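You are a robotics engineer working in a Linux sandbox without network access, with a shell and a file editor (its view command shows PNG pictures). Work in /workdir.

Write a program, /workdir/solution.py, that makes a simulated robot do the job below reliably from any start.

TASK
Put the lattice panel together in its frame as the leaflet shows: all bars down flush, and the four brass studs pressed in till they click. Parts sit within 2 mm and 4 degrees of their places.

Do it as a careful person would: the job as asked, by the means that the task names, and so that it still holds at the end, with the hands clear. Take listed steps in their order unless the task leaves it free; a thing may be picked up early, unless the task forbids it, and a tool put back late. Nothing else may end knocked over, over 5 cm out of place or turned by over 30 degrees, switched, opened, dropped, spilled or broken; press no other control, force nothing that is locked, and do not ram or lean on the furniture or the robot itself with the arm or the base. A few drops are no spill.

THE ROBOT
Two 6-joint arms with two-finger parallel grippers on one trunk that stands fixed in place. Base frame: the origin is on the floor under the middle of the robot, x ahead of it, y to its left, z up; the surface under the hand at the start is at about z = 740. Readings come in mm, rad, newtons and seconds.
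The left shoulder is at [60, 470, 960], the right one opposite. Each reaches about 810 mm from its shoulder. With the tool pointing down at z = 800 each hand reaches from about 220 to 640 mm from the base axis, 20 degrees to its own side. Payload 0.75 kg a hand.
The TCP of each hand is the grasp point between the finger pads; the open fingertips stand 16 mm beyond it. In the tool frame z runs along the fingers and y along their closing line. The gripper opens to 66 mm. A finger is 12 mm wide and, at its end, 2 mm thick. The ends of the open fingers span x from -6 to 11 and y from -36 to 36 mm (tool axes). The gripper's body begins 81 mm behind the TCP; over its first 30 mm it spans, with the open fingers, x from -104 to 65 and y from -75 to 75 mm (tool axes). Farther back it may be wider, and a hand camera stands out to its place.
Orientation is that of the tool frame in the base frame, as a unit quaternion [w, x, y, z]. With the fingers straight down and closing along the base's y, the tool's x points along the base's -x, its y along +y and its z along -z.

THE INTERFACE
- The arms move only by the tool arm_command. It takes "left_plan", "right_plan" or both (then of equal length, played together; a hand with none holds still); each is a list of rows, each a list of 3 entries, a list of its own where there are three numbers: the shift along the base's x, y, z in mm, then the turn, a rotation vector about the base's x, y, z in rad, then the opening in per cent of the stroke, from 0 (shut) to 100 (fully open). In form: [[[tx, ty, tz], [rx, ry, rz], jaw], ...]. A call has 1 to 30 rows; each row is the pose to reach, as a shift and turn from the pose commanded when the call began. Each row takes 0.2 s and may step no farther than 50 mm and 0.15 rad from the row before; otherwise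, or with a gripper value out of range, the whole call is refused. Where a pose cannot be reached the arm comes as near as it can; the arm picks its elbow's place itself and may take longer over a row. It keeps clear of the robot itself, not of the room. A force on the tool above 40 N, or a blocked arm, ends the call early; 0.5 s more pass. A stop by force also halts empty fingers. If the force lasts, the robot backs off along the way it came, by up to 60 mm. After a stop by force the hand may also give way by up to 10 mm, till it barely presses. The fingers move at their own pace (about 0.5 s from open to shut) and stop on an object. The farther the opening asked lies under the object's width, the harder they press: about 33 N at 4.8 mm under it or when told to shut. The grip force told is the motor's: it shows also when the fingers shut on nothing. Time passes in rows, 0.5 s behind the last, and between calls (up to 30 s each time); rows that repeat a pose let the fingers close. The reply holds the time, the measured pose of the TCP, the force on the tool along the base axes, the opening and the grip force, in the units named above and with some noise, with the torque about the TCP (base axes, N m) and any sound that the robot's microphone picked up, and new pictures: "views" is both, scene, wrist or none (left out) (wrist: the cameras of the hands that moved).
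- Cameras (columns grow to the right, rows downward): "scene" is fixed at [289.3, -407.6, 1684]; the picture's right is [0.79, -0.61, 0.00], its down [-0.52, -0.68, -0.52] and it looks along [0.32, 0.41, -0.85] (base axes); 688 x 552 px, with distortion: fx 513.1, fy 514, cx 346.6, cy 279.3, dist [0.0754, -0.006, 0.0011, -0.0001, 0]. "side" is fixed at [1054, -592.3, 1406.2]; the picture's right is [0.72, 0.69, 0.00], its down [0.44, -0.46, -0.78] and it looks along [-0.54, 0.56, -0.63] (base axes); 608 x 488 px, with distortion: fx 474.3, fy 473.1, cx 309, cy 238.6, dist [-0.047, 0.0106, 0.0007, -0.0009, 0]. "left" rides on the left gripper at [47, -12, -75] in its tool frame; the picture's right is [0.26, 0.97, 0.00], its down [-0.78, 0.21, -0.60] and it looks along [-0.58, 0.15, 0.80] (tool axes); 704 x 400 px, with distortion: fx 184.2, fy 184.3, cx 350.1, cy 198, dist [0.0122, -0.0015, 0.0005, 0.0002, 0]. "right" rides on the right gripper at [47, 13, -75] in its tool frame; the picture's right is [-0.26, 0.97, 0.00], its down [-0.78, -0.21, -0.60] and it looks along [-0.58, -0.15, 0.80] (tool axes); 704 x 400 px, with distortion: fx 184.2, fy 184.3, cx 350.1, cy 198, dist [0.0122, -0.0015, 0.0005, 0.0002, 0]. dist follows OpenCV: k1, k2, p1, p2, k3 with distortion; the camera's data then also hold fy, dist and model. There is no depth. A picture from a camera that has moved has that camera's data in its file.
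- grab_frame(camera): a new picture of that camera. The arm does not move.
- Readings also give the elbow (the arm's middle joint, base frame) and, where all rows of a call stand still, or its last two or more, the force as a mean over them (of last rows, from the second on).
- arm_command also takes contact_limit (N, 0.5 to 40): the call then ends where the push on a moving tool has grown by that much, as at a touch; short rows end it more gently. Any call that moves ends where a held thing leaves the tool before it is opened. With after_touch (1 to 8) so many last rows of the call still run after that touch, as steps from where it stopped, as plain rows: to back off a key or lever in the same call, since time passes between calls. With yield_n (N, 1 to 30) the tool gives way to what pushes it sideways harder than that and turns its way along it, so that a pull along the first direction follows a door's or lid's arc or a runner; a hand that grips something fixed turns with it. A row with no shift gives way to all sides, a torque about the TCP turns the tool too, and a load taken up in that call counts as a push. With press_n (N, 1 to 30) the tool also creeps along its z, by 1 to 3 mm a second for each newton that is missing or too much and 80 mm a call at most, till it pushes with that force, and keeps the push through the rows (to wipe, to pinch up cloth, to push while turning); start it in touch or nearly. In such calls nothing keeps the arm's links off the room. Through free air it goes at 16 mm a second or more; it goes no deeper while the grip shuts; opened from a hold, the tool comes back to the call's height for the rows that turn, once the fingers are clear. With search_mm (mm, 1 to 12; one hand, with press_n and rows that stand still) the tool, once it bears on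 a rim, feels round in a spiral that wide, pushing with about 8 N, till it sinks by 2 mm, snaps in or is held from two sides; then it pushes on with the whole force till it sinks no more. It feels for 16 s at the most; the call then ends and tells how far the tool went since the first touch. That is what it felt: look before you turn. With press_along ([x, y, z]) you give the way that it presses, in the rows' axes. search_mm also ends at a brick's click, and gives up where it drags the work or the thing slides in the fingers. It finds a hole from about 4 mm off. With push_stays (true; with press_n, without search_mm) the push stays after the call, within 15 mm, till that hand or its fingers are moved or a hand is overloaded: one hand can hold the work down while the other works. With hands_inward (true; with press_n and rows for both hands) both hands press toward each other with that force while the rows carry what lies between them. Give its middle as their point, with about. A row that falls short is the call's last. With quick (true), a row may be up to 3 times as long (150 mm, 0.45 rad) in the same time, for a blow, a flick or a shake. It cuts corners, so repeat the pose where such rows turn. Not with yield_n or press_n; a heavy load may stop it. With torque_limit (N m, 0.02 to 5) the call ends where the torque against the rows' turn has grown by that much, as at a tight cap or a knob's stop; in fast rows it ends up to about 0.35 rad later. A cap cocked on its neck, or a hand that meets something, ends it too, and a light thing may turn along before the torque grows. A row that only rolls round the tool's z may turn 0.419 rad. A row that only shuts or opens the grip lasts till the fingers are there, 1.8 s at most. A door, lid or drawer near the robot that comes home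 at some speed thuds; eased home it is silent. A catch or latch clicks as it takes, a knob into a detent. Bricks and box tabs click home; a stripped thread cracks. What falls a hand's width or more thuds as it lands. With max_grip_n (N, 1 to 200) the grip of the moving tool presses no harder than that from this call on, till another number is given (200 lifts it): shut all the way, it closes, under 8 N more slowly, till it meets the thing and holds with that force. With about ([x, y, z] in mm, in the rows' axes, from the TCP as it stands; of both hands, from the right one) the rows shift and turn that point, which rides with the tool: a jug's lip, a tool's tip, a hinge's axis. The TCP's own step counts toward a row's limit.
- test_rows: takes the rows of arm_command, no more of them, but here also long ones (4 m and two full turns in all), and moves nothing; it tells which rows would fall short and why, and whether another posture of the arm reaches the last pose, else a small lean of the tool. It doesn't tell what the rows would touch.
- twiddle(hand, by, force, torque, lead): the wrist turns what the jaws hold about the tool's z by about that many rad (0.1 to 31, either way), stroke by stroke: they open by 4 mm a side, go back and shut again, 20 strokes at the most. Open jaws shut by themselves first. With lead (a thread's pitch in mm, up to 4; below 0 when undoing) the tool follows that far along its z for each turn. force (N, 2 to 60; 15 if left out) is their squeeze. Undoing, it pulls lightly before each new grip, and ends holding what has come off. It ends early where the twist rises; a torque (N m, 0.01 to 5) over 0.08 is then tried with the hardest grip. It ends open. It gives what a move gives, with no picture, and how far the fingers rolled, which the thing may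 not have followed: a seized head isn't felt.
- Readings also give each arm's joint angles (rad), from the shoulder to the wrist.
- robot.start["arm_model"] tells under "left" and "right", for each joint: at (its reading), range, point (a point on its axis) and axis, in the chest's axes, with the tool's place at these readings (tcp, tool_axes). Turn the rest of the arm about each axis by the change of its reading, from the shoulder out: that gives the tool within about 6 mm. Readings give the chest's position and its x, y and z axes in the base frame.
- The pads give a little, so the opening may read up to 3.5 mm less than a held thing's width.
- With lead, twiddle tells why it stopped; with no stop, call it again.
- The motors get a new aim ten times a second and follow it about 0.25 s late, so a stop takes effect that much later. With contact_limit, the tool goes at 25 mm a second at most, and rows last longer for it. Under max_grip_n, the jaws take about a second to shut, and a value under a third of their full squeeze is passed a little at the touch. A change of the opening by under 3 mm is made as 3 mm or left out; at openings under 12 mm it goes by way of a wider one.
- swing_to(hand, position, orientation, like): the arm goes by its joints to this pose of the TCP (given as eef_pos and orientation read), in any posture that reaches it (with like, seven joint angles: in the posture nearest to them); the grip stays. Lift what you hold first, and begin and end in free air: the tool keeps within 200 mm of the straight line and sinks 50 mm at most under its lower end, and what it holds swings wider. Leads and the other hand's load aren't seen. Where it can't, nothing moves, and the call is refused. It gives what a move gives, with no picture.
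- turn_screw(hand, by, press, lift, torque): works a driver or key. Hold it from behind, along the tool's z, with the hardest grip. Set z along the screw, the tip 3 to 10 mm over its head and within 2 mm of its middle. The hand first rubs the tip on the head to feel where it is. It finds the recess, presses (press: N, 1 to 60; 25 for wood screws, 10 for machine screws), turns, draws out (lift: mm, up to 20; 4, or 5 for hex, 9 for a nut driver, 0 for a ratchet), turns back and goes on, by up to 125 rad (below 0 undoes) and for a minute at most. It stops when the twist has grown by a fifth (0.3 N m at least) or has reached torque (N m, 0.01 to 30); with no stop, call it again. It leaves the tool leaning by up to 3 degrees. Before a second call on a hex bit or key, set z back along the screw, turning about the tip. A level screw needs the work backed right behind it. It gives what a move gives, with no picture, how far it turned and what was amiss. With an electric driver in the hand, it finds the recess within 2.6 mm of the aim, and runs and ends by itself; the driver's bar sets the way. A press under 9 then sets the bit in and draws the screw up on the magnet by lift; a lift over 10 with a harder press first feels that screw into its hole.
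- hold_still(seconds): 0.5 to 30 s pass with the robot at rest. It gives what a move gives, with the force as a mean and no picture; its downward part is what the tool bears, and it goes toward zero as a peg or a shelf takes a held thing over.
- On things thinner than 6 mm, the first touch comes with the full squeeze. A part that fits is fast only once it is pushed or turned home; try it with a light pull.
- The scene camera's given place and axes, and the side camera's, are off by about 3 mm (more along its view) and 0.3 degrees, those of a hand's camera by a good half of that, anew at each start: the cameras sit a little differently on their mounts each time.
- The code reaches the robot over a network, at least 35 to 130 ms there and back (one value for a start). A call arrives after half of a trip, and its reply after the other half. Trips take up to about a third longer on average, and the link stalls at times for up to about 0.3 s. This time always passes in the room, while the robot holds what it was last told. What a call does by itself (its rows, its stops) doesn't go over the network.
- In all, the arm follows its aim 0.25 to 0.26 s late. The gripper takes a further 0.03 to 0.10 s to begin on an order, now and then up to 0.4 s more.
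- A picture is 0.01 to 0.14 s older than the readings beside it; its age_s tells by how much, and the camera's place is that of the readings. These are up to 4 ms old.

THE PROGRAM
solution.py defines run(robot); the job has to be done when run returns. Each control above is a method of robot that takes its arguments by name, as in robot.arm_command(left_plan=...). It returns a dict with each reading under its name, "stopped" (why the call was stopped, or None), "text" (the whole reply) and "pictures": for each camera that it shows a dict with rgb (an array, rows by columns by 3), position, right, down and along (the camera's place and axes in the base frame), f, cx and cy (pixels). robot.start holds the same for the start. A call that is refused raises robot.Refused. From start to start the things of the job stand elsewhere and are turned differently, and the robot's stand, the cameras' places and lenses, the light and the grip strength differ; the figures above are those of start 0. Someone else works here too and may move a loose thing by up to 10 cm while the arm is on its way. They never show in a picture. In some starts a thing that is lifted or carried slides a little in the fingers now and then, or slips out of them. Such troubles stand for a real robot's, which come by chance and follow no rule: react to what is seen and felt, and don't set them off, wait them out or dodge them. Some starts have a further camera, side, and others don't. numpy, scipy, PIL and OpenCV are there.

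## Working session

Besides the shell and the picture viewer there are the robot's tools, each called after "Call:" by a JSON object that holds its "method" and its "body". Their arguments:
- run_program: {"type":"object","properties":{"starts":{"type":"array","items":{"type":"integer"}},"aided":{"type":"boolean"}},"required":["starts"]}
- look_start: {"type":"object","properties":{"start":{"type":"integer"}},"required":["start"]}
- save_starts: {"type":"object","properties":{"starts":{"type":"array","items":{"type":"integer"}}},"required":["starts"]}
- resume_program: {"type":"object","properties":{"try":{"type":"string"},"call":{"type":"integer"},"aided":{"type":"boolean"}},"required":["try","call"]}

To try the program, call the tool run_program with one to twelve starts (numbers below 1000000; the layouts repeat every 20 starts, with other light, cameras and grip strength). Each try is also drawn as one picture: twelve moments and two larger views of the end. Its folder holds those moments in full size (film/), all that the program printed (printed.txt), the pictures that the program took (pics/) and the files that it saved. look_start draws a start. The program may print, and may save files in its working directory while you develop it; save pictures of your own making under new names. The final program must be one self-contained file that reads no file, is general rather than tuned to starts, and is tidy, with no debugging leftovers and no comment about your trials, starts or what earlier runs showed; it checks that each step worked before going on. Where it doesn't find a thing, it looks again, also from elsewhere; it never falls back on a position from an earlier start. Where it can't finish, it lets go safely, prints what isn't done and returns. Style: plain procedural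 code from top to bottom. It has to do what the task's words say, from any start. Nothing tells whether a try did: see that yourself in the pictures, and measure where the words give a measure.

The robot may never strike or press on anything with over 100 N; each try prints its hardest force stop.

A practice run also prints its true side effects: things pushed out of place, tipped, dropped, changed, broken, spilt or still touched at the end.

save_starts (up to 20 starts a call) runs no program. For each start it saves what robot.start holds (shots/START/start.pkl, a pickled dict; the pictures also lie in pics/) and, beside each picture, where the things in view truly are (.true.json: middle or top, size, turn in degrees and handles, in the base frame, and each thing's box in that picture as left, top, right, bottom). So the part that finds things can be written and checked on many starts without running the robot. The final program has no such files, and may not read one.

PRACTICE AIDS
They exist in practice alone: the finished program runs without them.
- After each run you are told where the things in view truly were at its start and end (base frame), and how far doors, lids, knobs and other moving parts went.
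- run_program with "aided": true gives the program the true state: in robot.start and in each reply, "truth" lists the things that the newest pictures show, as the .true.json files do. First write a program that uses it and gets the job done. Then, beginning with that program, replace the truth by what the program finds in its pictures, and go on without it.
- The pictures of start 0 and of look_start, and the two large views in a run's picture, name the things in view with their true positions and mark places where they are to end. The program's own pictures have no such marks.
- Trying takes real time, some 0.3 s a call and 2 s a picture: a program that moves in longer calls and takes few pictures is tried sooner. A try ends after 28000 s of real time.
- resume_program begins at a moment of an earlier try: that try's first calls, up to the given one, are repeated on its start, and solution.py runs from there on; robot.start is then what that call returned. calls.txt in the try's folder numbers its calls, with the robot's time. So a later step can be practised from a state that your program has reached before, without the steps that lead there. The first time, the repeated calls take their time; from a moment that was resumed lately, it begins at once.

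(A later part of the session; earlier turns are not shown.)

Call:
{"method": "run_program", "body": {"starts": [104,105,106,107,108,109,110,111,112,113,114,115]}}

```text
start 104: the program ran to its end; ended at 1242 s after 744 calls; force stops 0; side effects: none; picture: runs/026_start104/film.png
truly, at the start (base frame, mm): long teak bar middle [611.0, -187.0, 752.0], turned 2.0 degrees; long teak bar middle [582.0, -228.0, 752.0], turned 0.0 degrees; long teak bar middle [624.0, -277.0, 752.0], turned -1.0 degrees; long teak bar middle [595.0, -322.0, 752.0], turned -2.0 degrees; short ash bar middle [427.0, 373.0, 752.0], turned -80.0 degrees; short ash bar middle [491.0, 385.0, 752.0], turned -91.0 degrees; short ash bar middle [554.0, 401.0, 752.0], turned -82.0 degrees; short ash bar middle [619.0, 363.0, 752.0], turned -91.0 degrees; short ash bar middle [656.0, 364.0, 752.0], turned -91.0 degrees; short ash bar middle [726.0, 386.0, 752.0], turned -81.0 degrees; brass stud middle [509.0, -380.0, 758.0], turned -90.0 degrees; brass stud middle [561.0, -380.0, 758.0], turned -90.0 degrees; brass stud middle [613.0, -380.0, 758.0], turned -90.0 degrees; brass stud middle [665.0, -380.0, 758.0], turned -90.0 degrees; lattice frame middle [572.0, 40.0, 752.0], turned -90.0 degrees
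truly, at the end (base frame, mm): long teak bar middle [509.0, 40.0, 752.0], turned 90.0 degrees; long teak bar middle [551.0, 40.0, 752.0], turned 90.0 degrees; long teak bar middle [635.0, 40.0, 752.0], turned 90.0 degrees; long teak bar middle [593.0, 40.0, 752.0], turned 90.0 degrees; short ash bar middle [572.0, 145.0, 752.0], turned 180.0 degrees; short ash bar middle [572.0, 103.0, 752.0], turned 180.0 degrees; short ash bar middle [572.0, 61.0, 752.0], turned 0.0 degrees; short ash bar middle [572.0, 19.0, 752.0], turned 0.0 degrees; short ash bar middle [572.0, -23.0, 752.0], turned 180.0 degrees; short ash bar middle [571.0, -65.0, 752.0], turned 180.0 degrees; brass stud middle [683.0, -113.0, 764.0], turned 0.0 degrees; brass stud middle [730.0, 147.0, 751.0], turned 98.0 degrees; brass stud middle [684.0, 193.0, 764.0], turned -74.0 degrees; brass stud middle [462.0, 194.0, 764.0], turned 3.0 degrees; tool tray middle [395.0, -700.0, 757.0], turned -90.0 degrees
Not done: 0 long bars, 0 short bars and 1 studs are not home.

start 105: the program ran to its end; ended at 1088 s after 648 calls; force stops 0; side effects: none; picture: runs/026_start105/film.png
truly, at the start (base frame, mm): long teak bar middle [577.0, -180.0, 752.0], turned 1.0 degrees; long teak bar middle [590.0, -223.0, 752.0], turned -1.0 degrees; long teak bar middle [477.0, -272.0, 752.0], turned -4.0 degrees; long teak bar middle [648.0, -321.0, 752.0], turned 2.0 degrees; short ash bar middle [363.0, 343.0, 752.0], turned -65.0 degrees; short ash bar middle [488.0, 355.0, 752.0], turned -97.0 degrees; short ash bar middle [546.0, 381.0, 752.0], turned -96.0 degrees; short ash bar middle [623.0, 415.0, 752.0], turned -89.0 degrees; short ash bar middle [656.0, 364.0, 752.0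], turned -91.0 degrees; short ash bar middle [709.0, 424.0, 752.0], turned -89.0 degrees; brass stud middle [509.0, -380.0, 758.0], turned -90.0 degrees; brass stud middle [561.0, -380.0, 758.0], turned -90.0 degrees; brass stud middle [613.0, -380.0, 758.0], turned -90.0 degrees; brass stud middle [665.0, -380.0, 758.0], turned -90.0 degrees; lattice frame middle [572.0, 40.0, 752.0], turned -90.0 degrees
truly, at the end (base frame, mm): long teak bar middle [509.0, 41.0, 752.0], turned 90.0 degrees; long teak bar middle [635.0, 40.0, 752.0], turned 90.0 degrees; long teak bar middle [551.0, 41.0, 752.0], turned 90.0 degrees; long teak bar middle [593.0, 41.0, 752.0], turned 90.0 degrees; short ash bar middle [572.0, 146.0, 752.0], turned 0.0 degrees; short ash bar middle [572.0, 104.0, 752.0], turned 0.0 degrees; short ash bar middle [572.0, 20.0, 752.0], turned 180.0 degrees; short ash bar middle [572.0, 62.0, 752.0], turned 0.0 degrees; short ash bar middle [572.0, -22.0, 752.0], turned 180.0 degrees; short ash bar middle [572.0, -64.0, 752.0], turned 180.0 degrees; brass stud middle [461.0, -112.0, 764.0], turned -15.0 degrees; brass stud middle [683.0, -112.0, 764.0], turned -14.0 degrees; brass stud middle [461.0, 194.0, 764.0], turned -76.0 degrees; brass stud middle [683.0, 194.0, 764.0], turned 15.0 degrees; tool tray middle [395.0, -700.0, 757.0], turned -90.0 degrees
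Done: all bars are flush and the four studs have clicked.

start 106: the program ran to its end; ended at 1100 s after 641 calls; force stops 0; side effects: none; picture: runs/026_start106/film.png
truly, at the start (base frame, mm): long teak bar middle [674.0, -183.0, 752.0], turned -5.0 degrees; long teak bar middle [632.0, -231.0, 752.0], turned 1.0 degrees; long teak bar middle [598.0, -269.0, 752.0], turned 0.0 degrees; long teak bar middle [568.0, -308.0, 752.0], turned -1.0 degrees; short ash bar middle [370.0, 310.0, 752.0], turned -112.0 degrees; short ash bar middle [477.0, 351.0, 752.0], turned -84.0 degrees; short ash bar middle [539.0, 332.0, 752.0], turned -96.0 degrees; short ash bar middle [589.0, 398.0, 752.0], turned -87.0 degrees; short ash bar middle [645.0, 354.0, 752.0], turned -89.0 degrees; short ash bar middle [686.0, 354.0, 752.0], turned -85.0 degrees; brass stud middle [509.0, -380.0, 758.0], turned -90.0 degrees; brass stud middle [561.0, -380.0, 758.0], turned -90.0 degrees; brass stud middle [613.0, -380.0, 758.0], turned -90.0 degrees; brass stud middle [665.0, -380.0, 758.0], turned -90.0 degrees; lattice frame middle [572.0, 40.0, 752.0], turned -90.0 degrees
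truly, at the end (base frame, mm): long teak bar middle [509.0, 40.0, 752.0], turned 90.0 degrees; long teak bar middle [593.0, 40.0, 752.0], turned 90.0 degrees; long teak bar middle [551.0, 40.0, 752.0], turned 90.0 degrees; long teak bar middle [635.0, 40.0, 752.0], turned 90.0 degrees; short ash bar middle [572.0, 145.0, 752.0], turned 0.0 degrees; short ash bar middle [572.0, 61.0, 752.0], turned 0.0 degrees; short ash bar middle [572.0, 104.0, 752.0], turned 0.0 degrees; short ash bar middle [572.0, 20.0, 752.0], turned 0.0 degrees; short ash bar middle [572.0, -23.0, 752.0], turned 180.0 degrees; short ash bar middle [572.0, -65.0, 752.0], turned 180.0 degrees; brass stud middle [461.0, -112.0, 764.0], turned -18.0 degrees; brass stud middle [683.0, 193.0, 764.0], turned 4.0 degrees; brass stud middle [461.0, 194.0, 764.0], turned -93.0 degrees; brass stud middle [683.0, -113.0, 764.0], turned -105.0 degrees; tool tray middle [395.0, -700.0, 757.0], turned -90.0 degrees; pocket level middle [467.0, -700.0, 760.0], turned -87.0 degrees
Done: all bars are flush and the four studs have clicked.

start 107: the program ran to its end; ended at 1186 s after 666 calls; force stops 0; side effects: none; picture: runs/026_start107/film.png
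truly, at the start (base frame, mm): long teak bar middle [638.0, -182.0, 752.0], turned 0.0 degrees; long teak bar middle [605.0, -237.0, 752.0], turned 2.0 degrees; long teak bar middle [625.0, -278.0, 752.0], turned 3.0 degrees; long teak bar middle [603.0, -325.0, 752.0], turned -3.0 degrees; short ash bar middle [368.0, 316.0, 752.0], turned -91.0 degrees; short ash bar middle [483.0, 405.0, 752.0], turned -81.0 degrees; short ash bar middle [576.0, 371.0, 752.0], turned -91.0 degrees; short ash bar middle [615.0, 356.0, 752.0], turned -86.0 degrees; short ash bar middle [659.0, 387.0, 752.0], turned -90.0 degrees; short ash bar middle [701.0, 405.0, 752.0], turned -92.0 degrees; brass stud middle [509.0, -380.0, 758.0], turned -90.0 degrees; brass stud middle [561.0, -380.0, 758.0], turned -90.0 degrees; brass stud middle [613.0, -380.0, 758.0], turned -90.0 degrees; brass stud middle [665.0, -380.0, 758.0], turned -90.0 degrees; lattice frame middle [572.0, 40.0, 752.0], turned -90.0 degrees
truly, at the end (base frame, mm): long teak bar middle [509.0, 40.0, 752.0], turned 90.0 degrees; long teak bar middle [551.0, 40.0, 752.0], turned 90.0 degrees; long teak bar middle [593.0, 40.0, 752.0], turned 90.0 degrees; long teak bar middle [635.0, 40.0, 752.0], turned 90.0 degrees; short ash bar middle [572.0, 145.0, 752.0], turned 0.0 degrees; short ash bar middle [572.0, 19.0, 752.0], turned 0.0 degrees; short ash bar middle [572.0, 61.0, 752.0], turned -180.0 degrees; short ash bar middle [572.0, 103.0, 752.0], turned 0.0 degrees; short ash bar middle [572.0, -23.0, 752.0], turned -180.0 degrees; short ash bar middle [573.0, -65.0, 752.0], turned -180.0 degrees; brass stud middle [684.0, -112.0, 764.0], turned -150.0 degrees; brass stud middle [461.0, 193.0, 764.0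], turned -59.0 degrees; brass stud middle [683.0, 194.0, 764.0], turned -3.0 degrees; brass stud middle [462.0, -113.0, 764.0], turned 135.0 degrees; tool tray middle [395.0, -700.0, 757.0], turned -90.0 degrees; pocket level middle [467.0, -700.0, 760.0], turned -87.0 degrees
Done: all bars are flush and the four studs have clicked.

start 108: the program ran to its end; ended at 1053 s after 595 calls; force stops 0; side effects: none; picture: runs/026_start108/film.png
truly, at the start (base frame, mm): long teak bar middle [597.0, -187.0, 752.0], turned -1.0 degrees; long teak bar middle [590.0, -231.0, 752.0], turned 0.0 degrees; long teak bar middle [587.0, -278.0, 752.0], turned 2.0 degrees; long teak bar middle [564.0, -332.0, 752.0], turned -1.0 degrees; short ash bar middle [388.0, 359.0, 752.0], turned -105.0 degrees; short ash bar middle [482.0, 397.0, 752.0], turned -82.0 degrees; short ash bar middle [551.0, 391.0, 752.0], turned -78.0 degrees; short ash bar middle [620.0, 382.0, 752.0], turned -92.0 degrees; short ash bar middle [665.0, 367.0, 752.0], turned -90.0 degrees; short ash bar middle [703.0, 367.0, 752.0], turned -92.0 degrees; brass stud middle [509.0, -380.0, 758.0], turned -90.0 degrees; brass stud middle [561.0, -380.0, 758.0], turned -90.0 degrees; brass stud middle [613.0, -380.0, 758.0], turned -90.0 degrees; brass stud middle [665.0, -380.0, 758.0], turned -90.0 degrees; lattice frame middle [572.0, 40.0, 752.0], turned -90.0 degrees
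truly, at the end (base frame, mm): long teak bar middle [509.0, 40.0, 752.0], turned 90.0 degrees; long teak bar middle [551.0, 40.0, 752.0], turned 90.0 degrees; long teak bar middle [635.0, 40.0, 752.0], turned 90.0 degrees; long teak bar middle [593.0, 40.0, 752.0], turned 90.0 degrees; short ash bar middle [572.0, 145.0, 752.0], turned 0.0 degrees; short ash bar middle [572.0, 103.0, 752.0], turned 0.0 degrees; short ash bar middle [572.0, 19.0, 752.0], turned 0.0 degrees; short ash bar middle [572.0, 61.0, 752.0], turned 0.0 degrees; short ash bar middle [572.0, -23.0, 752.0], turned 180.0 degrees; short ash bar middle [572.0, -65.0, 752.0], turned 180.0 degrees; brass stud middle [461.0, -113.0, 764.0], turned -18.0 degrees; brass stud middle [683.0, -114.0, 764.0], turned -129.0 degrees; brass stud middle [683.0, 192.0, 764.0], turned 0.0 degrees; brass stud middle [461.0, 193.0, 764.0], turned 14.0 degrees; tool tray middle [395.0, -700.0, 757.0], turned -90.0 degrees; pocket level middle [467.0, -700.0, 760.0], turned -87.0 degrees
Done: all bars are flush and the four studs have clicked.

start 109: the program ran to its end; ended at 980 s after 581 calls; force stops 0; side effects: none; picture: runs/026_start109/film.png
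truly, at the start (base frame, mm): long teak bar middle [619.0, -172.0, 752.0], turned 2.0 degrees; long teak bar middle [611.0, -232.0, 752.0], turned 2.0 degrees; long teak bar middle [575.0, -276.0, 752.0], turned 1.0 degrees; long teak bar middle [617.0, -322.0, 752.0], turned -4.0 degrees; short ash bar middle [354.0, 349.0, 752.0], turned -73.0 degrees; short ash bar middle [474.0, 406.0, 752.0], turned -105.0 degrees; short ash bar middle [557.0, 334.0, 752.0], turned -97.0 degrees; short ash bar middle [613.0, 360.0, 752.0], turned -90.0 degrees; short ash bar middle [647.0, 371.0, 752.0], turned -91.0 degrees; short ash bar middle [696.0, 430.0, 752.0], turned -89.0 degrees; brass stud middle [509.0, -380.0, 758.0], turned -90.0 degrees; brass stud middle [561.0, -380.0, 758.0], turned -90.0 degrees; brass stud middle [613.0, -380.0, 758.0], turned -90.0 degrees; brass stud middle [665.0, -380.0, 758.0], turned -90.0 degrees; lattice frame middle [572.0, 40.0, 752.0], turned -90.0 degrees
truly, at the end (base frame, mm): long teak bar middle [509.0, 40.0, 752.0], turned 90.0 degrees; long teak bar middle [635.0, 40.0, 752.0], turned 90.0 degrees; long teak bar middle [593.0, 40.0, 752.0], turned 90.0 degrees; long teak bar middle [551.0, 40.0, 752.0], turned 90.0 degrees; short ash bar middle [572.0, 145.0, 752.0], turned 180.0 degrees; short ash bar middle [572.0, 103.0, 752.0], turned 180.0 degrees; short ash bar middle [572.0, 19.0, 752.0], turned 0.0 degrees; short ash bar middle [572.0, 61.0, 752.0], turned 0.0 degrees; short ash bar middle [572.0, -23.0, 752.0], turned 180.0 degrees; short ash bar middle [571.0, -65.0, 752.0], turned 180.0 degrees; brass stud middle [460.0, -112.0, 764.0], turned -90.0 degrees; brass stud middle [683.0, 193.0, 764.0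], turned -13.0 degrees; brass stud middle [461.0, 194.0, 764.0], turned 14.0 degrees; brass stud middle [682.0, -113.0, 764.0], turned -105.0 degrees; tool tray middle [395.0, -700.0, 757.0], turned -90.0 degrees
Done: all bars are flush and the four studs have clicked.

start 110: the program ran to its end; ended at 976 s after 557 calls; force stops 0; side effects: none; picture: runs/026_start110/film.png
truly, at the start (base frame, mm): long teak bar middle [578.0, -183.0, 752.0], turned 3.0 degrees; long teak bar middle [596.0, -234.0, 752.0], turned -2.0 degrees; long teak bar middle [592.0, -278.0, 752.0], turned -2.0 degrees; long teak bar middle [482.0, -328.0, 752.0], turned -3.0 degrees; short ash bar middle [380.0, 331.0, 752.0], turned -102.0 degrees; short ash bar middle [482.0, 418.0, 752.0], turned -74.0 degrees; short ash bar middle [567.0, 373.0, 752.0], turned -91.0 degrees; short ash bar middle [608.0, 361.0, 752.0], turned -96.0 degrees; short ash bar middle [667.0, 373.0, 752.0], turned -88.0 degrees; short ash bar middle [740.0, 397.0, 752.0], turned -96.0 degrees; brass stud middle [509.0, -380.0, 758.0], turned -90.0 degrees; brass stud middle [561.0, -380.0, 758.0], turned -90.0 degrees; brass stud middle [613.0, -380.0, 758.0], turned -90.0 degrees; brass stud middle [665.0, -380.0, 758.0], turned -90.0 degrees; lattice frame middle [572.0, 40.0, 752.0], turned -90.0 degrees
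truly, at the end (base frame, mm): long teak bar middle [509.0, 39.0, 752.0], turned 90.0 degrees; long teak bar middle [551.0, 39.0, 752.0], turned 90.0 degrees; long teak bar middle [593.0, 39.0, 752.0], turned 90.0 degrees; long teak bar middle [635.0, 39.0, 752.0], turned 90.0 degrees; short ash bar middle [572.0, 144.0, 752.0], turned 0.0 degrees; short ash bar middle [572.0, 60.0, 752.0], turned 0.0 degrees; short ash bar middle [572.0, 18.0, 752.0], turned 0.0 degrees; short ash bar middle [572.0, 102.0, 752.0], turned 0.0 degrees; short ash bar middle [572.0, -24.0, 752.0], turned 180.0 degrees; short ash bar middle [572.0, -66.0, 752.0], turned 0.0 degrees; brass stud middle [461.0, -113.0, 764.0], turned -15.0 degrees; brass stud middle [462.0, 193.0, 764.0], turned 15.0 degrees; brass stud middle [683.0, -113.0, 764.0], turned -15.0 degrees; brass stud middle [684.0, 193.0, 764.0], turned 17.0 degrees; tool tray middle [395.0, -700.0, 757.0], turned -90.0 degrees; pocket level middle [467.0, -700.0, 760.0], turned -87.0 degrees
Done: all bars are flush and the four studs have clicked.

start 111: the program ran to its end; ended at 1080 s after 640 calls; force stops 0; side effects: none; picture: runs/026_start111/film.png
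truly, at the start (base frame, mm): long teak bar middle [624.0, -188.0, 752.0], turned -3.0 degrees; long teak bar middle [588.0, -236.0, 752.0], turned -3.0 degrees; long teak bar middle [612.0, -274.0, 752.0], turned 1.0 degrees; long teak bar middle [502.0, -326.0, 752.0], turned 2.0 degrees; short ash bar middle [378.0, 309.0, 752.0], turned -114.0 degrees; short ash bar middle [491.0, 340.0, 752.0], turned -74.0 degrees; short ash bar middle [575.0, 343.0, 752.0], turned -89.0 degrees; short ash bar middle [613.0, 363.0, 752.0], turned -88.0 degrees; short ash bar middle [650.0, 349.0, 752.0], turned -91.0 degrees; short ash bar middle [709.0, 385.0, 752.0], turned -80.0 degrees; brass stud middle [509.0, -380.0, 758.0], turned -90.0 degrees; brass stud middle [561.0, -380.0, 758.0], turned -90.0 degrees; brass stud middle [613.0, -380.0, 758.0], turned -90.0 degrees; brass stud middle [665.0, -380.0, 758.0], turned -90.0 degrees; lattice frame middle [572.0, 40.0, 752.0], turned -90.0 degrees
truly, at the end (base frame, mm): long teak bar middle [509.0, 40.0, 752.0], turned 90.0 degrees; long teak bar middle [551.0, 40.0, 752.0], turned 90.0 degrees; long teak bar middle [593.0, 40.0, 752.0], turned 90.0 degrees; long teak bar middle [635.0, 40.0, 752.0], turned 90.0 degrees; short ash bar middle [572.0, 145.0, 752.0], turned 0.0 degrees; short ash bar middle [572.0, 61.0, 752.0], turned 0.0 degrees; short ash bar middle [572.0, 103.0, 752.0], turned 0.0 degrees; short ash bar middle [572.0, 19.0, 752.0], turned 0.0 degrees; short ash bar middle [572.0, -23.0, 752.0], turned -180.0 degrees; short ash bar middle [573.0, -65.0, 752.0], turned -180.0 degrees; brass stud middle [462.0, -113.0, 764.0], turned -17.0 degrees; brass stud middle [684.0, -112.0, 764.0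], turned -134.0 degrees; brass stud middle [683.0, 194.0, 764.0], turned -47.0 degrees; brass stud middle [461.0, 193.0, 764.0], turned -77.0 degrees; tool tray middle [395.0, -700.0, 757.0], turned -90.0 degrees; pocket level middle [467.0, -700.0, 760.0], turned -87.0 degrees
Done: all bars are flush and the four studs have clicked.

start 112: the program ran to its end; ended at 972 s after 565 calls; force stops 0; side effects: none; picture: runs/026_start112/film.png
truly, at the start (base frame, mm): long teak bar middle [597.0, -175.0, 752.0], turned 3.0 degrees; long teak bar middle [590.0, -217.0, 752.0], turned 2.0 degrees; long teak bar middle [603.0, -277.0, 752.0], turned 3.0 degrees; long teak bar middle [593.0, -321.0, 752.0], turned -1.0 degrees; short ash bar middle [441.0, 394.0, 752.0], turned -93.0 degrees; short ash bar middle [500.0, 379.0, 752.0], turned -83.0 degrees; short ash bar middle [569.0, 339.0, 752.0], turned -85.0 degrees; short ash bar middle [610.0, 376.0, 752.0], turned -89.0 degrees; short ash bar middle [659.0, 357.0, 752.0], turned -94.0 degrees; short ash bar middle [706.0, 419.0, 752.0], turned -93.0 degrees; brass stud middle [509.0, -380.0, 758.0], turned -90.0 degrees; brass stud middle [561.0, -380.0, 758.0], turned -90.0 degrees; brass stud middle [613.0, -380.0, 758.0], turned -90.0 degrees; brass stud middle [665.0, -380.0, 758.0], turned -90.0 degrees; lattice frame middle [572.0, 40.0, 752.0], turned -90.0 degrees
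truly, at the end (base frame, mm): long teak bar middle [509.0, 39.0, 752.0], turned 90.0 degrees; long teak bar middle [551.0, 39.0, 752.0], turned 90.0 degrees; long teak bar middle [635.0, 40.0, 752.0], turned 90.0 degrees; long teak bar middle [593.0, 40.0, 752.0], turned 90.0 degrees; short ash bar middle [572.0, 145.0, 752.0], turned -180.0 degrees; short ash bar middle [572.0, 103.0, 752.0], turned 0.0 degrees; short ash bar middle [572.0, 61.0, 752.0], turned 0.0 degrees; short ash bar middle [572.0, 19.0, 752.0], turned 0.0 degrees; short ash bar middle [572.0, -23.0, 752.0], turned -180.0 degrees; short ash bar middle [572.0, -65.0, 752.0], turned -180.0 degrees; brass stud middle [461.0, -113.0, 764.0], turned -14.0 degrees; brass stud middle [683.0, -113.0, 764.0], turned -14.0 degrees; brass stud middle [461.0, 193.0, 764.0], turned 29.0 degrees; brass stud middle [683.0, 193.0, 764.0], turned 4.0 degrees; tool tray middle [395.0, -700.0, 757.0], turned -90.0 degrees; pocket level middle [467.0, -700.0, 760.0], turned -87.0 degrees
Done: all bars are flush and the four studs have clicked.

start 113: the program ran to its end; ended at 970 s after 563 calls; force stops 0; side effects: none; picture: runs/026_start113/film.png
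truly, at the start (base frame, mm): long teak bar middle [612.0, -179.0, 752.0], turned 0.0 degrees; long teak bar middle [582.0, -233.0, 752.0], turned -3.0 degrees; long teak bar middle [604.0, -277.0, 752.0], turned 1.0 degrees; long teak bar middle [558.0, -326.0, 752.0], turned -5.0 degrees; short ash bar middle [449.0, 370.0, 752.0], turned -87.0 degrees; short ash bar middle [513.0, 331.0, 752.0], turned -84.0 degrees; short ash bar middle [565.0, 399.0, 752.0], turned -88.0 degrees; short ash bar middle [616.0, 356.0, 752.0], turned -92.0 degrees; short ash bar middle [660.0, 354.0, 752.0], turned -89.0 degrees; short ash bar middle [701.0, 399.0, 752.0], turned -91.0 degrees; brass stud middle [509.0, -380.0, 758.0], turned -90.0 degrees; brass stud middle [561.0, -380.0, 758.0], turned -90.0 degrees; brass stud middle [613.0, -380.0, 758.0], turned -90.0 degrees; brass stud middle [665.0, -380.0, 758.0], turned -90.0 degrees; lattice frame middle [572.0, 40.0, 752.0], turned -90.0 degrees
truly, at the end (base frame, mm): long teak bar middle [509.0, 40.0, 752.0], turned 90.0 degrees; long teak bar middle [552.0, 40.0, 752.0], turned 90.0 degrees; long teak bar middle [594.0, 40.0, 752.0], turned 90.0 degrees; long teak bar middle [635.0, 40.0, 752.0], turned 90.0 degrees; short ash bar middle [573.0, 145.0, 752.0], turned 0.0 degrees; short ash bar middle [572.0, 19.0, 752.0], turned 0.0 degrees; short ash bar middle [572.0, 103.0, 752.0], turned 0.0 degrees; short ash bar middle [572.0, 61.0, 752.0], turned 0.0 degrees; short ash bar middle [572.0, -23.0, 752.0], turned -180.0 degrees; short ash bar middle [572.0, -65.0, 752.0], turned -180.0 degrees; brass stud middle [462.0, -113.0, 764.0], turned -14.0 degrees; brass stud middle [684.0, -112.0, 764.0],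 turned -30.0 degrees; brass stud middle [462.0, 193.0, 764.0], turned -75.0 degrees; brass stud middle [684.0, 194.0, 764.0], turned 15.0 degrees; tool tray middle [395.0, -700.0, 757.0], turned -90.0 degrees; pocket level middle [467.0, -700.0, 760.0], turned -87.0 degrees
Done: all bars are flush and the four studs have clicked.

start 114: the program ran to its end; ended at 1059 s after 639 calls; force stops 0; side effects: none; picture: runs/026_start114/film.png
truly, at the start (base frame, mm): long teak bar middle [558.0, -176.0, 752.0], turned 4.0 degrees; long teak bar middle [635.0, -238.0, 752.0], turned -1.0 degrees; long teak bar middle [610.0, -279.0, 752.0], turned -1.0 degrees; long teak bar middle [594.0, -329.0, 752.0], turned -1.0 degrees; short ash bar middle [348.0, 281.0, 752.0], turned -128.0 degrees; short ash bar middle [466.0, 352.0, 752.0], turned -82.0 degrees; short ash bar middle [542.0, 413.0, 752.0], turned -84.0 degrees; short ash bar middle [599.0, 422.0, 752.0], turned -83.0 degrees; short ash bar middle [660.0, 374.0, 752.0], turned -94.0 degrees; short ash bar middle [723.0, 389.0, 752.0], turned -77.0 degrees; brass stud middle [509.0, -380.0, 758.0], turned -90.0 degrees; brass stud middle [561.0, -380.0, 758.0], turned -90.0 degrees; brass stud middle [613.0, -380.0, 758.0], turned -90.0 degrees; brass stud middle [665.0, -380.0, 758.0], turned -90.0 degrees; tool tray middle [395.0, -700.0, 757.0], turned -90.0 degrees; pocket level middle [467.0, -700.0, 760.0], turned -87.0 degrees
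truly, at the end (base frame, mm): long teak bar middle [552.0, 41.0, 752.0], turned 90.0 degrees; long teak bar middle [510.0, 41.0, 752.0], turned 90.0 degrees; long teak bar middle [594.0, 41.0, 752.0], turned 90.0 degrees; long teak bar middle [636.0, 41.0, 752.0], turned 90.0 degrees; short ash bar middle [573.0, 146.0, 752.0], turned 180.0 degrees; short ash bar middle [573.0, 62.0, 752.0], turned 0.0 degrees; short ash bar middle [573.0, 104.0, 752.0], turned 0.0 degrees; short ash bar middle [573.0, 20.0, 752.0], turned 0.0 degrees; short ash bar middle [573.0, -22.0, 752.0], turned 180.0 degrees; short ash bar middle [573.0, -64.0, 752.0], turned 180.0 degrees; brass stud middle [462.0, -112.0, 764.0], turned -102.0 degrees; brass stud middle [684.0, -112.0, 764.0], turned -165.0 degrees; brass stud middle [684.0, 194.0, 764.0], turned 1.0 degrees; brass stud middle [462.0, 194.0, 764.0], turned 46.0 degrees; tool tray middle [395.0, -700.0, 757.0], turned -90.0 degrees; pocket level middle [467.0, -700.0, 760.0], turned -87.0 degrees
Done: all bars are flush and the four studs have clicked.

start 115: the program ran to its end; ended at 1096 s after 633 calls; force stops 0; side effects: none; picture: runs/026_start115/film.png
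truly, at the start (base frame, mm): long teak bar middle [679.0, -187.0, 752.0], turned -3.0 degrees; long teak bar middle [589.0, -235.0, 752.0], turned -2.0 degrees; long teak bar middle [612.0, -274.0, 752.0], turned 0.0 degrees; long teak bar middle [598.0, -328.0, 752.0], turned 2.0 degrees; short ash bar middle [382.0, 284.0, 752.0], turned -81.0 degrees; short ash bar middle [521.0, 402.0, 752.0], turned -97.0 degrees; short ash bar middle [571.0, 374.0, 752.0], turned -93.0 degrees; short ash bar middle [613.0, 365.0, 752.0], turned -86.0 degrees; short ash bar middle [658.0, 374.0, 752.0], turned -89.0 degrees; short ash bar middle [711.0, 399.0, 752.0], turned -90.0 degrees; brass stud middle [509.0, -380.0, 758.0], turned -90.0 degrees; brass stud middle [561.0, -380.0, 758.0], turned -90.0 degrees; brass stud middle [613.0, -380.0, 758.0], turned -90.0 degrees; brass stud middle [665.0, -380.0, 758.0], turned -90.0 degrees; tool tray middle [395.0, -700.0, 757.0], turned -90.0 degrees; pocket level middle [467.0, -700.0, 760.0], turned -87.0 degrees
truly, at the end (base frame, mm): long teak bar middle [509.0, 40.0, 752.0], turned 90.0 degrees; long teak bar middle [551.0, 40.0, 752.0], turned 90.0 degrees; long teak bar middle [635.0, 40.0, 752.0], turned 90.0 degrees; long teak bar middle [593.0, 40.0, 752.0], turned 90.0 degrees; short ash bar middle [572.0, 145.0, 752.0], turned -180.0 degrees; short ash bar middle [572.0, 19.0, 752.0], turned -180.0 degrees; short ash bar middle [572.0, 61.0, 752.0], turned -180.0 degrees; short ash bar middle [572.0, 103.0, 752.0], turned 0.0 degrees; short ash bar middle [572.0, -23.0, 752.0], turned -180.0 degrees; short ash bar middle [572.0, -65.0, 752.0], turned -180.0 degrees; brass stud middle [461.0, -113.0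, 764.0], turned -89.0 degrees; brass stud middle [683.0, 194.0, 764.0], turned 0.0 degrees; brass stud middle [461.0, 193.0, 764.0], turned -85.0 degrees; brass stud middle [683.0, -112.0, 764.0], turned -105.0 degrees; tool tray middle [395.0, -700.0, 757.0], turned -90.0 degrees; pocket level middle [467.0, -700.0, 760.0], turned -87.0 degrees
Done: all bars are flush and the four studs have clicked.
```

```bash
cd /workdir; cp -r src bak/src_026run; for s in 104 105 106 107 108 109 110 111 112 113 114 115; do echo "=== $s"; grep -E "took False|LOWER|NOT HOME|FAILED|AGAIN|STOPPED|FORGET|thud|^SURVEY|LOOK ROUND|FOUND|NO STUD|SET ASIDE|END|DOUBT|PRESS" runs/026_start$s/trace.txt | grep -v "PRESS.*7[78][0-9]\.[0-9]*\]" | cut -c1-170; done
```

```text
=== 104
SURVEY call 2 - 5 missing [0, 0, 0] gone  new fr(580,52,-90) ho(594,-372,-0) st(516,-372,-0) st(568,-372,-0) st(620,-372,-0) st(672,-372,-0) sh(563,416,98) sh(736,401,98)
LOOK ROUND 5
  DIP AGAIN -0.024
  DIP AGAIN 0.028
  took False 25.1 DOUBTED
  LOWER FAILED call 464 19.5
SET ASIDE
  LOWER FAILED call 496 19.5
  LOWER FAILED call 531 19.2
  LOWER FAILED call 571 19.2
  FORGET st(691,204,30)
FOUND STUD [738.5 159.4 750.3] tilt 90 yaw 98 m 0.69/42
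SURVEY call 575 - 579 missing [0, 0, 0] gone  new st(738,159,98 ROLLED 0.0)
  PRESS right [695.  -98.8 785. ]
LOOK ROUND 735
LOOK ROUND 736
LOOK ROUND 737
LOOK ROUND 738
LOOK ROUND 739
LOOK ROUND 740
LOOK ROUND 741
LOOK ROUND 742
LOOK ROUND 743
LOOK ROUND 744
END call 744 t 1235 cpu 113
=== 105
SURVEY call 2 - 5 missing [0, 0, 0] gone  new fr(571,42,-90) ho(585,-378,-0) st(507,-378,-0) st(559,-378,-0) st(611,-378,-0) st(663,-378,-0) sh(708,427,91) sh(622,418,91)
LOOK ROUND 5
  took False 25.3 DOUBTED
SURVEY call 171 - 173 missing [0, 0, 0] gone sh(553,382,86) new sh(560,465,86)
  took False 25.1 DOUBTED
  DIP AGAIN -0.024
  LOWER FAILED call 575 19.0
SET ASIDE
END call 648 t 1088 cpu 87
=== 106
SURVEY call 2 - 5 missing [0, 0, 0] gone  new fr(571,47,-90) ho(587,-374,0) st(509,-374,0) st(561,-374,0) st(613,-374,0) st(665,-374,0) sh(537,340,84) sh(643,361,91) sh(4
LOOK ROUND 5
SURVEY call 18 - 20 missing [0, 0, 0] gone sh(537,339,84) lo(598,-262,0) new sh(514,406,84) lo(598,-262,0)
SURVEY call 46 - 48 missing [0, 0, 0] gone lo(598,-262,0) new lo(598,-262,0)
  took False 24.1 DOUBTED
  FORGET st(460,200,0)
  NOT HOME
FOUND STUD [433.2 269.5 750.3] tilt 90 yaw 36 m 0.59/37
SURVEY call 534 - 538 missing [0, 0, 0] gone  new st(433,270,36 ROLLED 0.0)
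FOUND STUD [433.  269.1 750.3] tilt 90 yaw 37 m 0.79/29
  PRESS right [ 686.6 -103.3  785. ]
END call 641 t 1100 cpu 93
=== 107
SURVEY call 2 - 5 missing [0, 0, 0] gone  new fr(571,38,-90) ho(588,-382,0) st(510,-382,0) st(562,-382,0) st(614,-382,0) st(666,-382,0) sh(367,312,89) sh(698,404,88) sh(6
LOOK ROUND 5
  took False 25.3 DOUBTED
SURVEY call 103 - 105 missing [0, 0, 0] gone lo(590,-312,177) new lo(511,-297,177)
  FORGET st(459,190,0)
  NOT HOME
FOUND STUD [464.1 241.8 753.7] tilt 180 yaw -0 m 0.00/24
SURVEY call 489 - 493 missing [0, 0, 0] gone  new st(464,242,-0 ROLLED -1.0)
FOUND STUD [463.2 241.9 753.7] tilt 180 yaw -2 m 0.64/28
  FORGET st(392,37,-15 ROLLED -0.3)
FOUND STUD [396.7  38.4 750.3] tilt 90 yaw -14 m 0.75/36
SURVEY call 622 - 626 missing [0, 0, 0] gone  new st(397,38,-14 ROLLED 0.0)
FOUND STUD [396.5  38.6 750.3] tilt 90 yaw -13 m 0.91/22
END call 666 t 1186 cpu 153
=== 108
SURVEY call 2 - 5 missing [0, 0, 0] gone  new fr(570,37,-90) ho(583,-381,-0) st(505,-380,-0) st(557,-380,-0) st(609,-381,-0) st(661,-381,-0) sh(388,357,75) sh(702,363,88)
LOOK ROUND 5
  DIP AGAIN -0.024
  DIP AGAIN 0.028
  PRESS right [ 684.3 -113.9  785. ]
END call 595 t 1053 cpu 79
=== 109
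SURVEY call 2 - 5 missing [0, 0, 0] gone  new fr(573,37,-90) ho(590,-382,0) st(512,-382,0) st(564,-382,0) st(616,-382,0) st(668,-382,0) sh(474,402,75) sh(695,426,91) sh(6
LOOK ROUND 5
  PRESS right [ 689.1 -113.   785. ]
END call 581 t 980 cpu 74
=== 110
SURVEY call 2 - 5 missing [0, 0, 0] gone  new fr(578,49,-90) ho(593,-373,0) st(515,-373,0) st(567,-373,0) st(619,-373,0) st(671,-373,0) sh(384,341,78) sh(673,386,92) sh(5
LOOK ROUND 5
  PRESS right [ 693.3 -101.   785. ]
END call 557 t 976 cpu 75
=== 111
SURVEY call 2 - 5 missing [0, 0, 0] gone  new fr(566,37,-90) ho(583,-384,0) st(505,-384,0) st(557,-384,0) st(609,-384,0) st(661,-384,0) sh(701,382,100) sh(483,337,106) sh
LOOK ROUND 5
  DIP AGAIN -0.024
  took False 30.0 
  PRESS right [ 682.  -113.1  785. ]
END call 640 t 1080 cpu 85
=== 112
SURVEY call 2 - 5 missing [0, 0, 0] gone  new fr(575,51,-90) ho(588,-372,-0) st(510,-372,-0) st(562,-372,-0) st(614,-372,-0) st(666,-372,-0) sh(572,353,95) sh(711,434,87)
LOOK ROUND 5
  took False 25.1 DOUBTED
  PRESS right [689.8 -99.9 785. ]
END call 565 t 972 cpu 80
=== 113
SURVEY call 2 - 5 missing [0, 0, 0] gone  new fr(571,41,-90) ho(584,-379,-0) st(506,-379,-0) st(558,-379,-0) st(610,-379,-0) st(662,-379,-0) sh(566,401,92) sh(660,355,90)
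LOOK ROUND 5
END call 563 t 970 cpu 75
=== 114
SURVEY call 2 - 5 missing [0, 0, 0] gone  new fr(572,42,-90) ho(586,-380,-0) st(508,-379,-0) st(560,-380,-0) st(612,-380,-0) st(664,-380,-0) sh(541,416,96) sh(660,377,86)
LOOK ROUND 5
  LOWER FAILED call 551 19.2
SET ASIDE
END call 639 t 1058 cpu 79
=== 115
SURVEY call 2 - 5 missing [0, 0, 0] gone  new fr(570,43,-90) ho(585,-377,-0) st(507,-377,-0) st(559,-377,-0) st(611,-377,-0) st(663,-378,-0) sh(612,370,95) sh(710,404,90)
LOOK ROUND 5
   STOPPED call 57 stopped in row 4 (right hand): the held thing left the tool; the commanded pose is now the measured one
  TRAVEL FAILED
  LOWER FAILED call 58 0.0
SET ASIDE
  FORGET lo(537,-239,176)
SURVEY call 61 - 63 missing [0, 0, 0] gone  new lo(564,-232,175)
  FORGET lo(564,-232,175)
  took False 25.0 
SURVEY call 65 - 67 missing [0, 0, 0] gone  new lo(648,-215,176)
   STOPPED call 192 stopped in row 4 (left hand): the held thing left the tool; the commanded pose is now the measured one
  MOVE FAILED
  took False 0.0 
SET ASIDE
  FORGET sh(524,407,82)
SURVEY call 197 - 199 missing [0, 0, 0] gone  new sh(520,410,82)
  LOWER FAILED call 297 13.3
SET ASIDE
  PRESS right [ 685.1 -107.2  785. ]
END call 633 t 1096 cpu 87
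```

```bash
cd /workdir; awk '/^TAKE.*stud/{f=1} f' runs/026_start104/trace.txt | grep -v "tip \[" | cut -c1-210 | head -130
```

```text
TAKE call 396 t 716 stud [ 569.4 -369.6  758. ] right k=0 L=15 w=21 head 15 lean 15 roll 0 strain 3.0
  look 398 r m0.86/747 shift 0.5 5 | m1.00/25 x -0.6 y [0.7 0.7] z [0. 0.] F [ 0.5  0.9 -1.8]
  settle 1 True [ 2.9 -0.6  0.3  2.9 -0.6  0.3]
  settle 1 True [0.9 0.1 0.7 0.9 0.1 0.7]
  took True 19.2 
  TO [ 468.8 -101.1] roll 0 head 45 lean 15 roll 0 False strain 0.5
  look 408 r m0.86/403 shift 0.2 3 held m1.00/17 grip p [-1.  -0.1 -1.4] r [-0. -2. -0.] | m1.00/17 x -2.1 y [-1.8 -1.8] z [34.6 34.6] F [ 3.   2.1 -0.9]
  settle 1 True [ 0.7  0.1 -0.1  0.7  0.1 -0.1]
  moved True x -0.8 y [-0.3 -0.3] z [6.5 6.5]
  moved True x -1.0 y [-0.1 -0.1] z [2.5 2.5]
  lowered True call 415
  survey 415 - 417 missing [0, 0, 0] gone  new 
TAKE call 417 t 753 stud [ 468.8 -101.1  766. ] left k=0 L=40 w=21 head -60 lean 40 roll 0 strain 2.2
  look 419 l m0.78/1275 shift 1.1 3 | m0.89/36 x 0.1 y [0.9 0.9] z [0. 0.] F [ 4.7 -7.4 -0.7]
  settle 2 True [-0.4 -0.7  0.9 -0.4 -0.7  0.9]
  settle 2 True [-0.2  0.9 -0.9 -0.2  0.9 -0.9]
  took True 19.5 
  TO [690.9 204.8] roll 0 head -60 lean 40 roll 0 True strain 0.5
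  look 431 l m0.75/1671 shift 0.7 7 held m0.57/23 grip p [ 0.8 -0.   1.2] r [ 0.  7. -0.] | m0.57/23 x -1.4 y [0.8 0.8] z [38.8 38.8] F [-10.2   3.7  -0.2]
  settle 1 True [0.3 0.1 1.4 0.3 0.1 1.4]
  moved True x 3.6 y [-3.1 -3.1] z [15.2 15.2]
  look 436 l m0.78/1590 shift 0.3 1 held m0.78/23 grip p [1.1 0.1 1.1] r [ 0. 11.  0.] | m0.78/23 x 1.0 y [-0.8 -0.8] z [26.8 26.8] F [12.  -3.4 -2.2]
  settle 1 True [-0.2  0.1  0.3 -0.2  0.1  0.3]
  moved True x 0.4 y [-1.9 -1.9] z [12.8 12.8]
  look 441 l m0.77/1635 shift 0.4 2 held m0.70/23 grip p [ 1.9 -0.1  0.7] r [ 0.  8. -0.] | m0.70/23 x 0.0 y [-2.1 -2.1] z [28.6 28.6] F [ 7.3 -2.3 -1.4]
  settle 1 True [ 0.2  0.1 -0.9  0.2  0.1 -0.9]
  moved True x 2.0 y [-2.8 -2.8] z [14.5 14.5]
  look 446 l m0.77/1644 shift 0.4 2 held m0.54/24 grip p [ 2.5 -0.1  0.9] r [ 0.  6. -0.] | m0.54/24 x -1.0 y [0.6 0.6] z [28.2 28.2] F [-4.5  0.4 -1.5]
  settle 0 True [-0.4 -0.5  0.1 -0.4 -0.5  0.1]
  moved True x 1.1 y [-2.3 -2.3] z [14.8 14.8]
  look 450 l m0.75/1678 shift 0.5 1 held m0.46/24 grip p [ 3. -0.  1.] r [ 0.  6. -0.] | m0.46/24 x -0.2 y [-0.9 -0.9] z [33.4 33.4] F [-10.2   3.4  -0.2]
  refit m0.71/24 x 0.5 y [-5.4 -5.4] z [30.3 30.3]
  settle 1 True [ 0.4  0.1 -1.6  0.4  0.1 -1.6]
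  moved True x 0.9 y [-2.1 -2.1] z [13.5 13.5]
  look 455 l m0.77/1635 shift 0.3 1 held m0.42/24 grip p [ 5.8 -0.6 -4.4] r [  6. -51.  -1.] | m0.42/24 x -2.6 y [0.6 0.6] z [28. 28.] F [-8.1  2.3 -0.8]
  refit m0.60/25 x -1.8 y [0.6 0.6] z [28. 28.]
  settle 5 True [-0.  -0.6  0.7 -0.  -0.6  0.7]
  moved True x 1.6 y [-3.3 -3.3] z [14.5 14.5]
  look 464 l m0.77/1762 shift 0.6 1 held m0.44/25 grip p [ 7.5 -0.6 -4.2] r [   4. -131.    1.] | m0.44/25 x -0.9 y [-0.7 -0.7] z [30.4 30.4] F [10.3 -2.3 -2.1]
  refit m0.50/28 x 0.1 y [-4.4 -4.4] z [24.5 24.5]
  LOWER FAILED call 464 19.5
SET ASIDE
  TO [ 468.8 -101.1] roll 0 head -30 lean 40 roll 0 False strain 0.7
  look 468 l m0.83/1672 shift 1.0 4 held m0.58/26 grip p [ 7.  -0.2 -3.4] r [  -0. -134.   -0.] | m0.58/26 x -0.0 y [1.3 1.3] z [37.7 37.7] F [ 0.5 -1.8 -1.7]
  settle 2 True [-0.2  0.1 -0.4 -0.2  0.1 -0.4]
  moved True x 0.2 y [-1.6 -1.6] z [12.2 12.2]
  look 474 l m0.82/1665 shift 0.2 2 held m0.57/28 grip p [ 6.8 -0.2 -2.8] r [   0. -140.   -0.] | m0.57/28 x -1.1 y [2.6 2.6] z [29.2 29.2] F [-0.2  2.5 -1.9]
  settle 0 True [0.4 0.2 0.9 0.4 0.2 0.9]
  moved True x -1.9 y [-2.6 -2.6] z [12.8 12.8]
  look 478 l m0.82/1658 shift 0.5 1 held m0.52/27 grip p [ 6.5 -0.1 -2. ] r [   0. -143.   -0.] | m0.52/27 x 1.2 y [2.6 2.6] z [29.2 29.2] F [-3.5  8.5 -0.3]
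  settle 0 True [-0.1  0.1  0.3 -0.1  0.1  0.3]
  moved True x -0.4 y [-1.8 -1.8] z [12.6 12.6]
  look 482 l m0.82/1676 shift 0.4 2 held m0.52/27 grip p [ 6.3 -0.1 -1.4] r [   0. -146.   -0.] | m0.52/27 x -1.2 y [0.2 0.2] z [30. 30.] F [ 2.8 -3.9 -2.5]
  settle 2 True [-0.   0.1 -0.8 -0.   0.1 -0.8]
  moved True x -0.9 y [-1.9 -1.9] z [12.8 12.8]
  look 488 l m0.82/1688 shift 0.6 2 held m0.56/27 grip p [ 6.2 -0.1 -0.9] r [   0. -149.   -0.] | m0.56/27 x -1.0 y [-0.2 -0.2] z [32.2 32.2] F [ 2.  -4.4 -2.2]
  settle 0 True [-0.3  0.8  1.5 -0.3  0.8  1.5]
  moved True x -2.4 y [-1.6 -1.6] z [13.5 13.5]
  look 492 l m0.81/1613 shift 0.1 1 held m0.56/27 grip p [ 6.2 -0.1 -0.6] r [   0. -152.   -0.] | m0.56/27 x -1.0 y [-0.3 -0.3] z [29.7 29.7] F [ 2.4 -6.  -2.7]
  settle 0 True [ 0.3 -0.7  1.8  0.3 -0.7  1.8]
  moved True x -0.1 y [-2.8 -2.8] z [13.5 13.5]
  look 496 l m0.81/1644 shift 0.5 3 held m0.56/27 grip p [ 6.2 -0.  -0.4] r [   0. -153.   -0.] | m0.56/27 x 0.7 y [0.6 0.6] z [30.3 30.3] F [-0.6  2.3 -1.7]
  LOWER FAILED call 496 19.5
  TO [690.9 204.8] roll 0 head 15 lean 40 roll 0 False strain 2.8
  look 500 l m0.84/360 shift 1.2 2 held m0.56/27 grip p [ 5.8 -0.  -0.3] r [   0. -157.   -0.] | m0.56/27 x -1.2 y [2.7 2.7] z [37.5 37.5] F [-6.7  4.9 -0.9]
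  settle 2 True [-0.  -0.5  0.1 -0.  -0.5  0.1]
  moved True x -2.8 y [-3.8 -3.8] z [15.7 15.7]
  look 506 l m0.76/401 shift 0.5 2 held m0.48/29 grip p [ 4.  -0.  -0.5] r [   0. -160.   -0.] | m0.48/29 x -1.5 y [0.5 0.5] z [28.5 28.5] F [ 6.4 -4.2 -2.4]
  refit m0.47/30 x -1.6 y [1. 1.] z [27.5 27.5]
  settle 2 True [0.6 0.2 1.2 0.6 0.2 1.2]
  moved True x -0.2 y [-3.4 -3.4] z [13.1 13.1]
  look 512 l m0.78/346 shift 0.4 1 held m0.52/29 grip p [2.9 0.1 0.1] r [   0. -163.   -0.] | m0.52/29 x 0.2 y [0.3 0.3] z [30.6 30.6] F [ 0.   0.3 -0.8]
  settle 0 True [-0.5  0.1  0.7 -0.5  0.1  0.7]
  moved True x -1.1 y [-2. -2.] z [13.7 13.7]
  look 516 l m0.76/390 shift 0.3 1 held m0.46/28 grip p [2.8 0.1 0.4] r [   0. -164.    0.] | m0.46/28 x 0.0 y [0.8 0.8] z [27.1 27.1] F [ 3.3 -2.5 -1.8]
  refit m0.44/32 x 0.4 y [-2.6 -2.6] z [23.8 23.8]
  settle 2 True [ 0.2 -0.6  0.3  0.2 -0.6  0.3]
  moved True x -0.6 y [-1.4 -1.4] z [13.3 13.3]
  look 522 l m0.79/359 shift 0.5 1 held m0.54/28 grip p [2.6 0.1 0.7] r [   0. -165.    0.] | m0.54/28 x -0.5 y [0.6 0.6] z [29.8 29.8] F [-4.3  3.2 -1.1]
  settle 1 True [-0.3 -0.5  0.9 -0.3 -0.5  0.9]
  moved True x -2.5 y [-2.4 -2.4] z [13.3 13.3]
  look 527 l m0.81/354 shift 0.1 0 held m0.57/28 grip p [2.5 0.1 0.9] r [  -0. -166.    0.] | m0.57/28 x 0.2 y [0.5 0.5] z [29.6 29.6] F [ 2.5 -1.9 -2.6]
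  settle 0 True [-0.2  0.5  1.6 -0.2  0.5  1.6]
  moved True x -1.9 y [-2.1 -2.1] z [13.4 13.4]
  look 531 l m0.79/346 shift 0.4 1 held m0.54/28 grip p [2.4 0.1 1.1] r [  -0. -167.    0.] | m0.54/28 x -0.6 y [0.1 0.1] z [29.7 29.7] F [ 0.7 -0.8 -1.6]
  LOWER FAILED call 531 19.2
  TO [690.9 204.8] roll 0 head -60 lean 40 roll 0 False strain 1.5
  look 535 l m0.77/1792 shift 1.1 5 held m0.39/31 grip p [2.4 0.1 1.1] r [  -0. -167.    0.] | m0.39/31 x 1.7 y [2.3 2.3] z [37.7 37.7] F [ 4.3 -1.1 -1.9]
  refit m0.47/30 x 2.1 y [-3.4 -3.4] z [34.1 34.1]
  settle 4 True [ 0.4  0.6 -0.   0.4  0.6 -0. ]
  moved True x 0.7 y [-1.8 -1.8] z [13.1 13.1]
  look 543 l m0.76/1854 shift 0.3 1 held m0.37/30 grip p [2.4 0.1 1.1] r [  -0. -167.    0.] | m0.37/30 x -0.3 y [1.6 1.6] z [26.8 26.8] F [-5.   1.2 -1. ]
  refit m0.52/29 x -0.1 y [-5.2 -5.2] z [23.1 23.1]
  settle 1 True [0.5 0.4 0.4 0.5 0.4 0.4]
  moved True x 1.0 y [-1.4 -1.4] z [11.8 11.8]
  look 548 l m0.76/1819 shift 0.4 1 held m0.54/28 grip p [ 6.  -0.2 -5.3] r [   0. -210.   -0.] | m0.54/28 x -0.6 y [0.2 0.2] z [29.5 29.5] F [ 1.6 -1.5 -1.7]
  settle 0 True [-0.2  0.5 -0.2 -0.2  0.5 -0.2]
  moved True x 3.3 y [-0.8 -0.8] z [10.6 10.6]
  look 552 l m0.77/1883 shift 0.4 1 held m0.50/28 grip p [ 5.8 -0.2 -4.7] r [   0. -211.   -0.] | m0.50/28 x 0.1 y [0.6 0.6] z [31.6 31.6] F [-0.4 -0.1 -1.1]
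  settle 0 True [-0.4  0.4 -0.6 -0.4  0.4 -0.6]
  moved True x 1.2 y [-0.4 -0.4] z [11.5 11.5]
  look 556 l m0.76/1813 shift 0.2 1 held m0.46/28 grip p [ 5.5 -0.1 -4.2] r [   0. -212.   -0.] | m0.46/28 x -0.2 y [0.8 0.8] z [28.1 28.1] F [ 5.7 -0.9 -3.4]
  refit m0.59/32 x 0.4 y [-4.1 -4.1] z [26.5 26.5]
  settle 2 True [0.7 0.4 1.  0.7 0.4 1. ]
  moved True x 1.0 y [-1.2 -1.2] z [11.2 11.2]
  look 562 l m0.76/1803 shift 0.2 1 held m0.50/28 grip p [ 5.5 -0.1 -3.9] r [   0. -212.   -0.] | m0.50/28 x 0.6 y [-0.3 -0.3] z [29.4 29.4] F [ 0.   0.  -2.3]
  settle 5 True [ 0.4 -0.3  0.   0.4 -0.3  0. ]
  moved True x 3.2 y [-3.2 -3.2] z [11.8 11.8]
  look 571 l m0.76/1806 shift 0.2 2 held m0.46/28 grip p [ 5.3 -0.1 -3.7] r [   0. -212.   -0.] | m0.46/28 x -0.1 y [-0.7 -0.7] z [28.7 28.7] F [ 2.7 -1.  -2.5]
  refit m0.57/30 x 0.3 y [-3.8 -3.8] z [27.7 27.7]
  LOWER FAILED call 571 19.2
  moved True x -0.5 y [-0.2 -0.2] z [14.2 14.2]
  FORGET st(691,204,30)
  look 579 l m0.70/179 shift 0.8 7 F [-10.9   5.7   0.6]
FOUND STUD [738.5 159.4 750.3] tilt 90 yaw 98 m 0.69/42
SURVEY call 575 - 579 missing [0, 0, 0] gone  new st(738,159,98 ROLLED 0.0)
TAKE call 580 t 994 stud [ 621.1 -369.1  758. ] right k=0 L=15 w=21 head 15 lean 15 roll 0 strain 3.0
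  look 582 r m0.86/473 shift 0.3 2 | m1.00/25 x -0.2 y [0.2 0.2] z [0. 0.] F [-4.7  0.3 -1.2]
  settle 0 True [ 1.2  0.5 -1.7  1.2  0.5 -1.7]
  settle 0 True [-1.1  0.2 -0.9 -1.1  0.2 -0.9]
  took True 19.2 
  TO [ 468.8 -101.1] roll 0 head 45 lean 15 roll 0 False strain 0.0
  look 590 r m0.83/413 shift 0.8 1 held m0.89/18 grip p [ 0.3 -0.  -0.6] r [-0. -1. -0.] | m0.89/18 x -1.6 y [-1.4 -1.4] z [37.3 37.3] F [-1.1 -0.7 -0.3]
  settle 1 True [ 0.4 -0.7 -0.5  0.4 -0.7 -0.5]
  moved True x 0.4 y [0.1 0.1] z [6. 6.]
  moved True x 0.2 y [-0.4 -0.4] z [3.3 3.3]
  lowered True call 597
  survey 597 - 599 missing [0, 0, 0] gone  new 
TAKE call 599 t 1023 stud [ 468.8 -101.1  766. ] left k=0 L=40 w=21 head -45 lean 40 roll 0 strain 2.2
  look 601 l m0.83/1457 shift 1.3 4 | m0.97/32 x 0.0 y [0.7 0.7] z [0. 0.] F [-4.9  9.7 -0.2]
```

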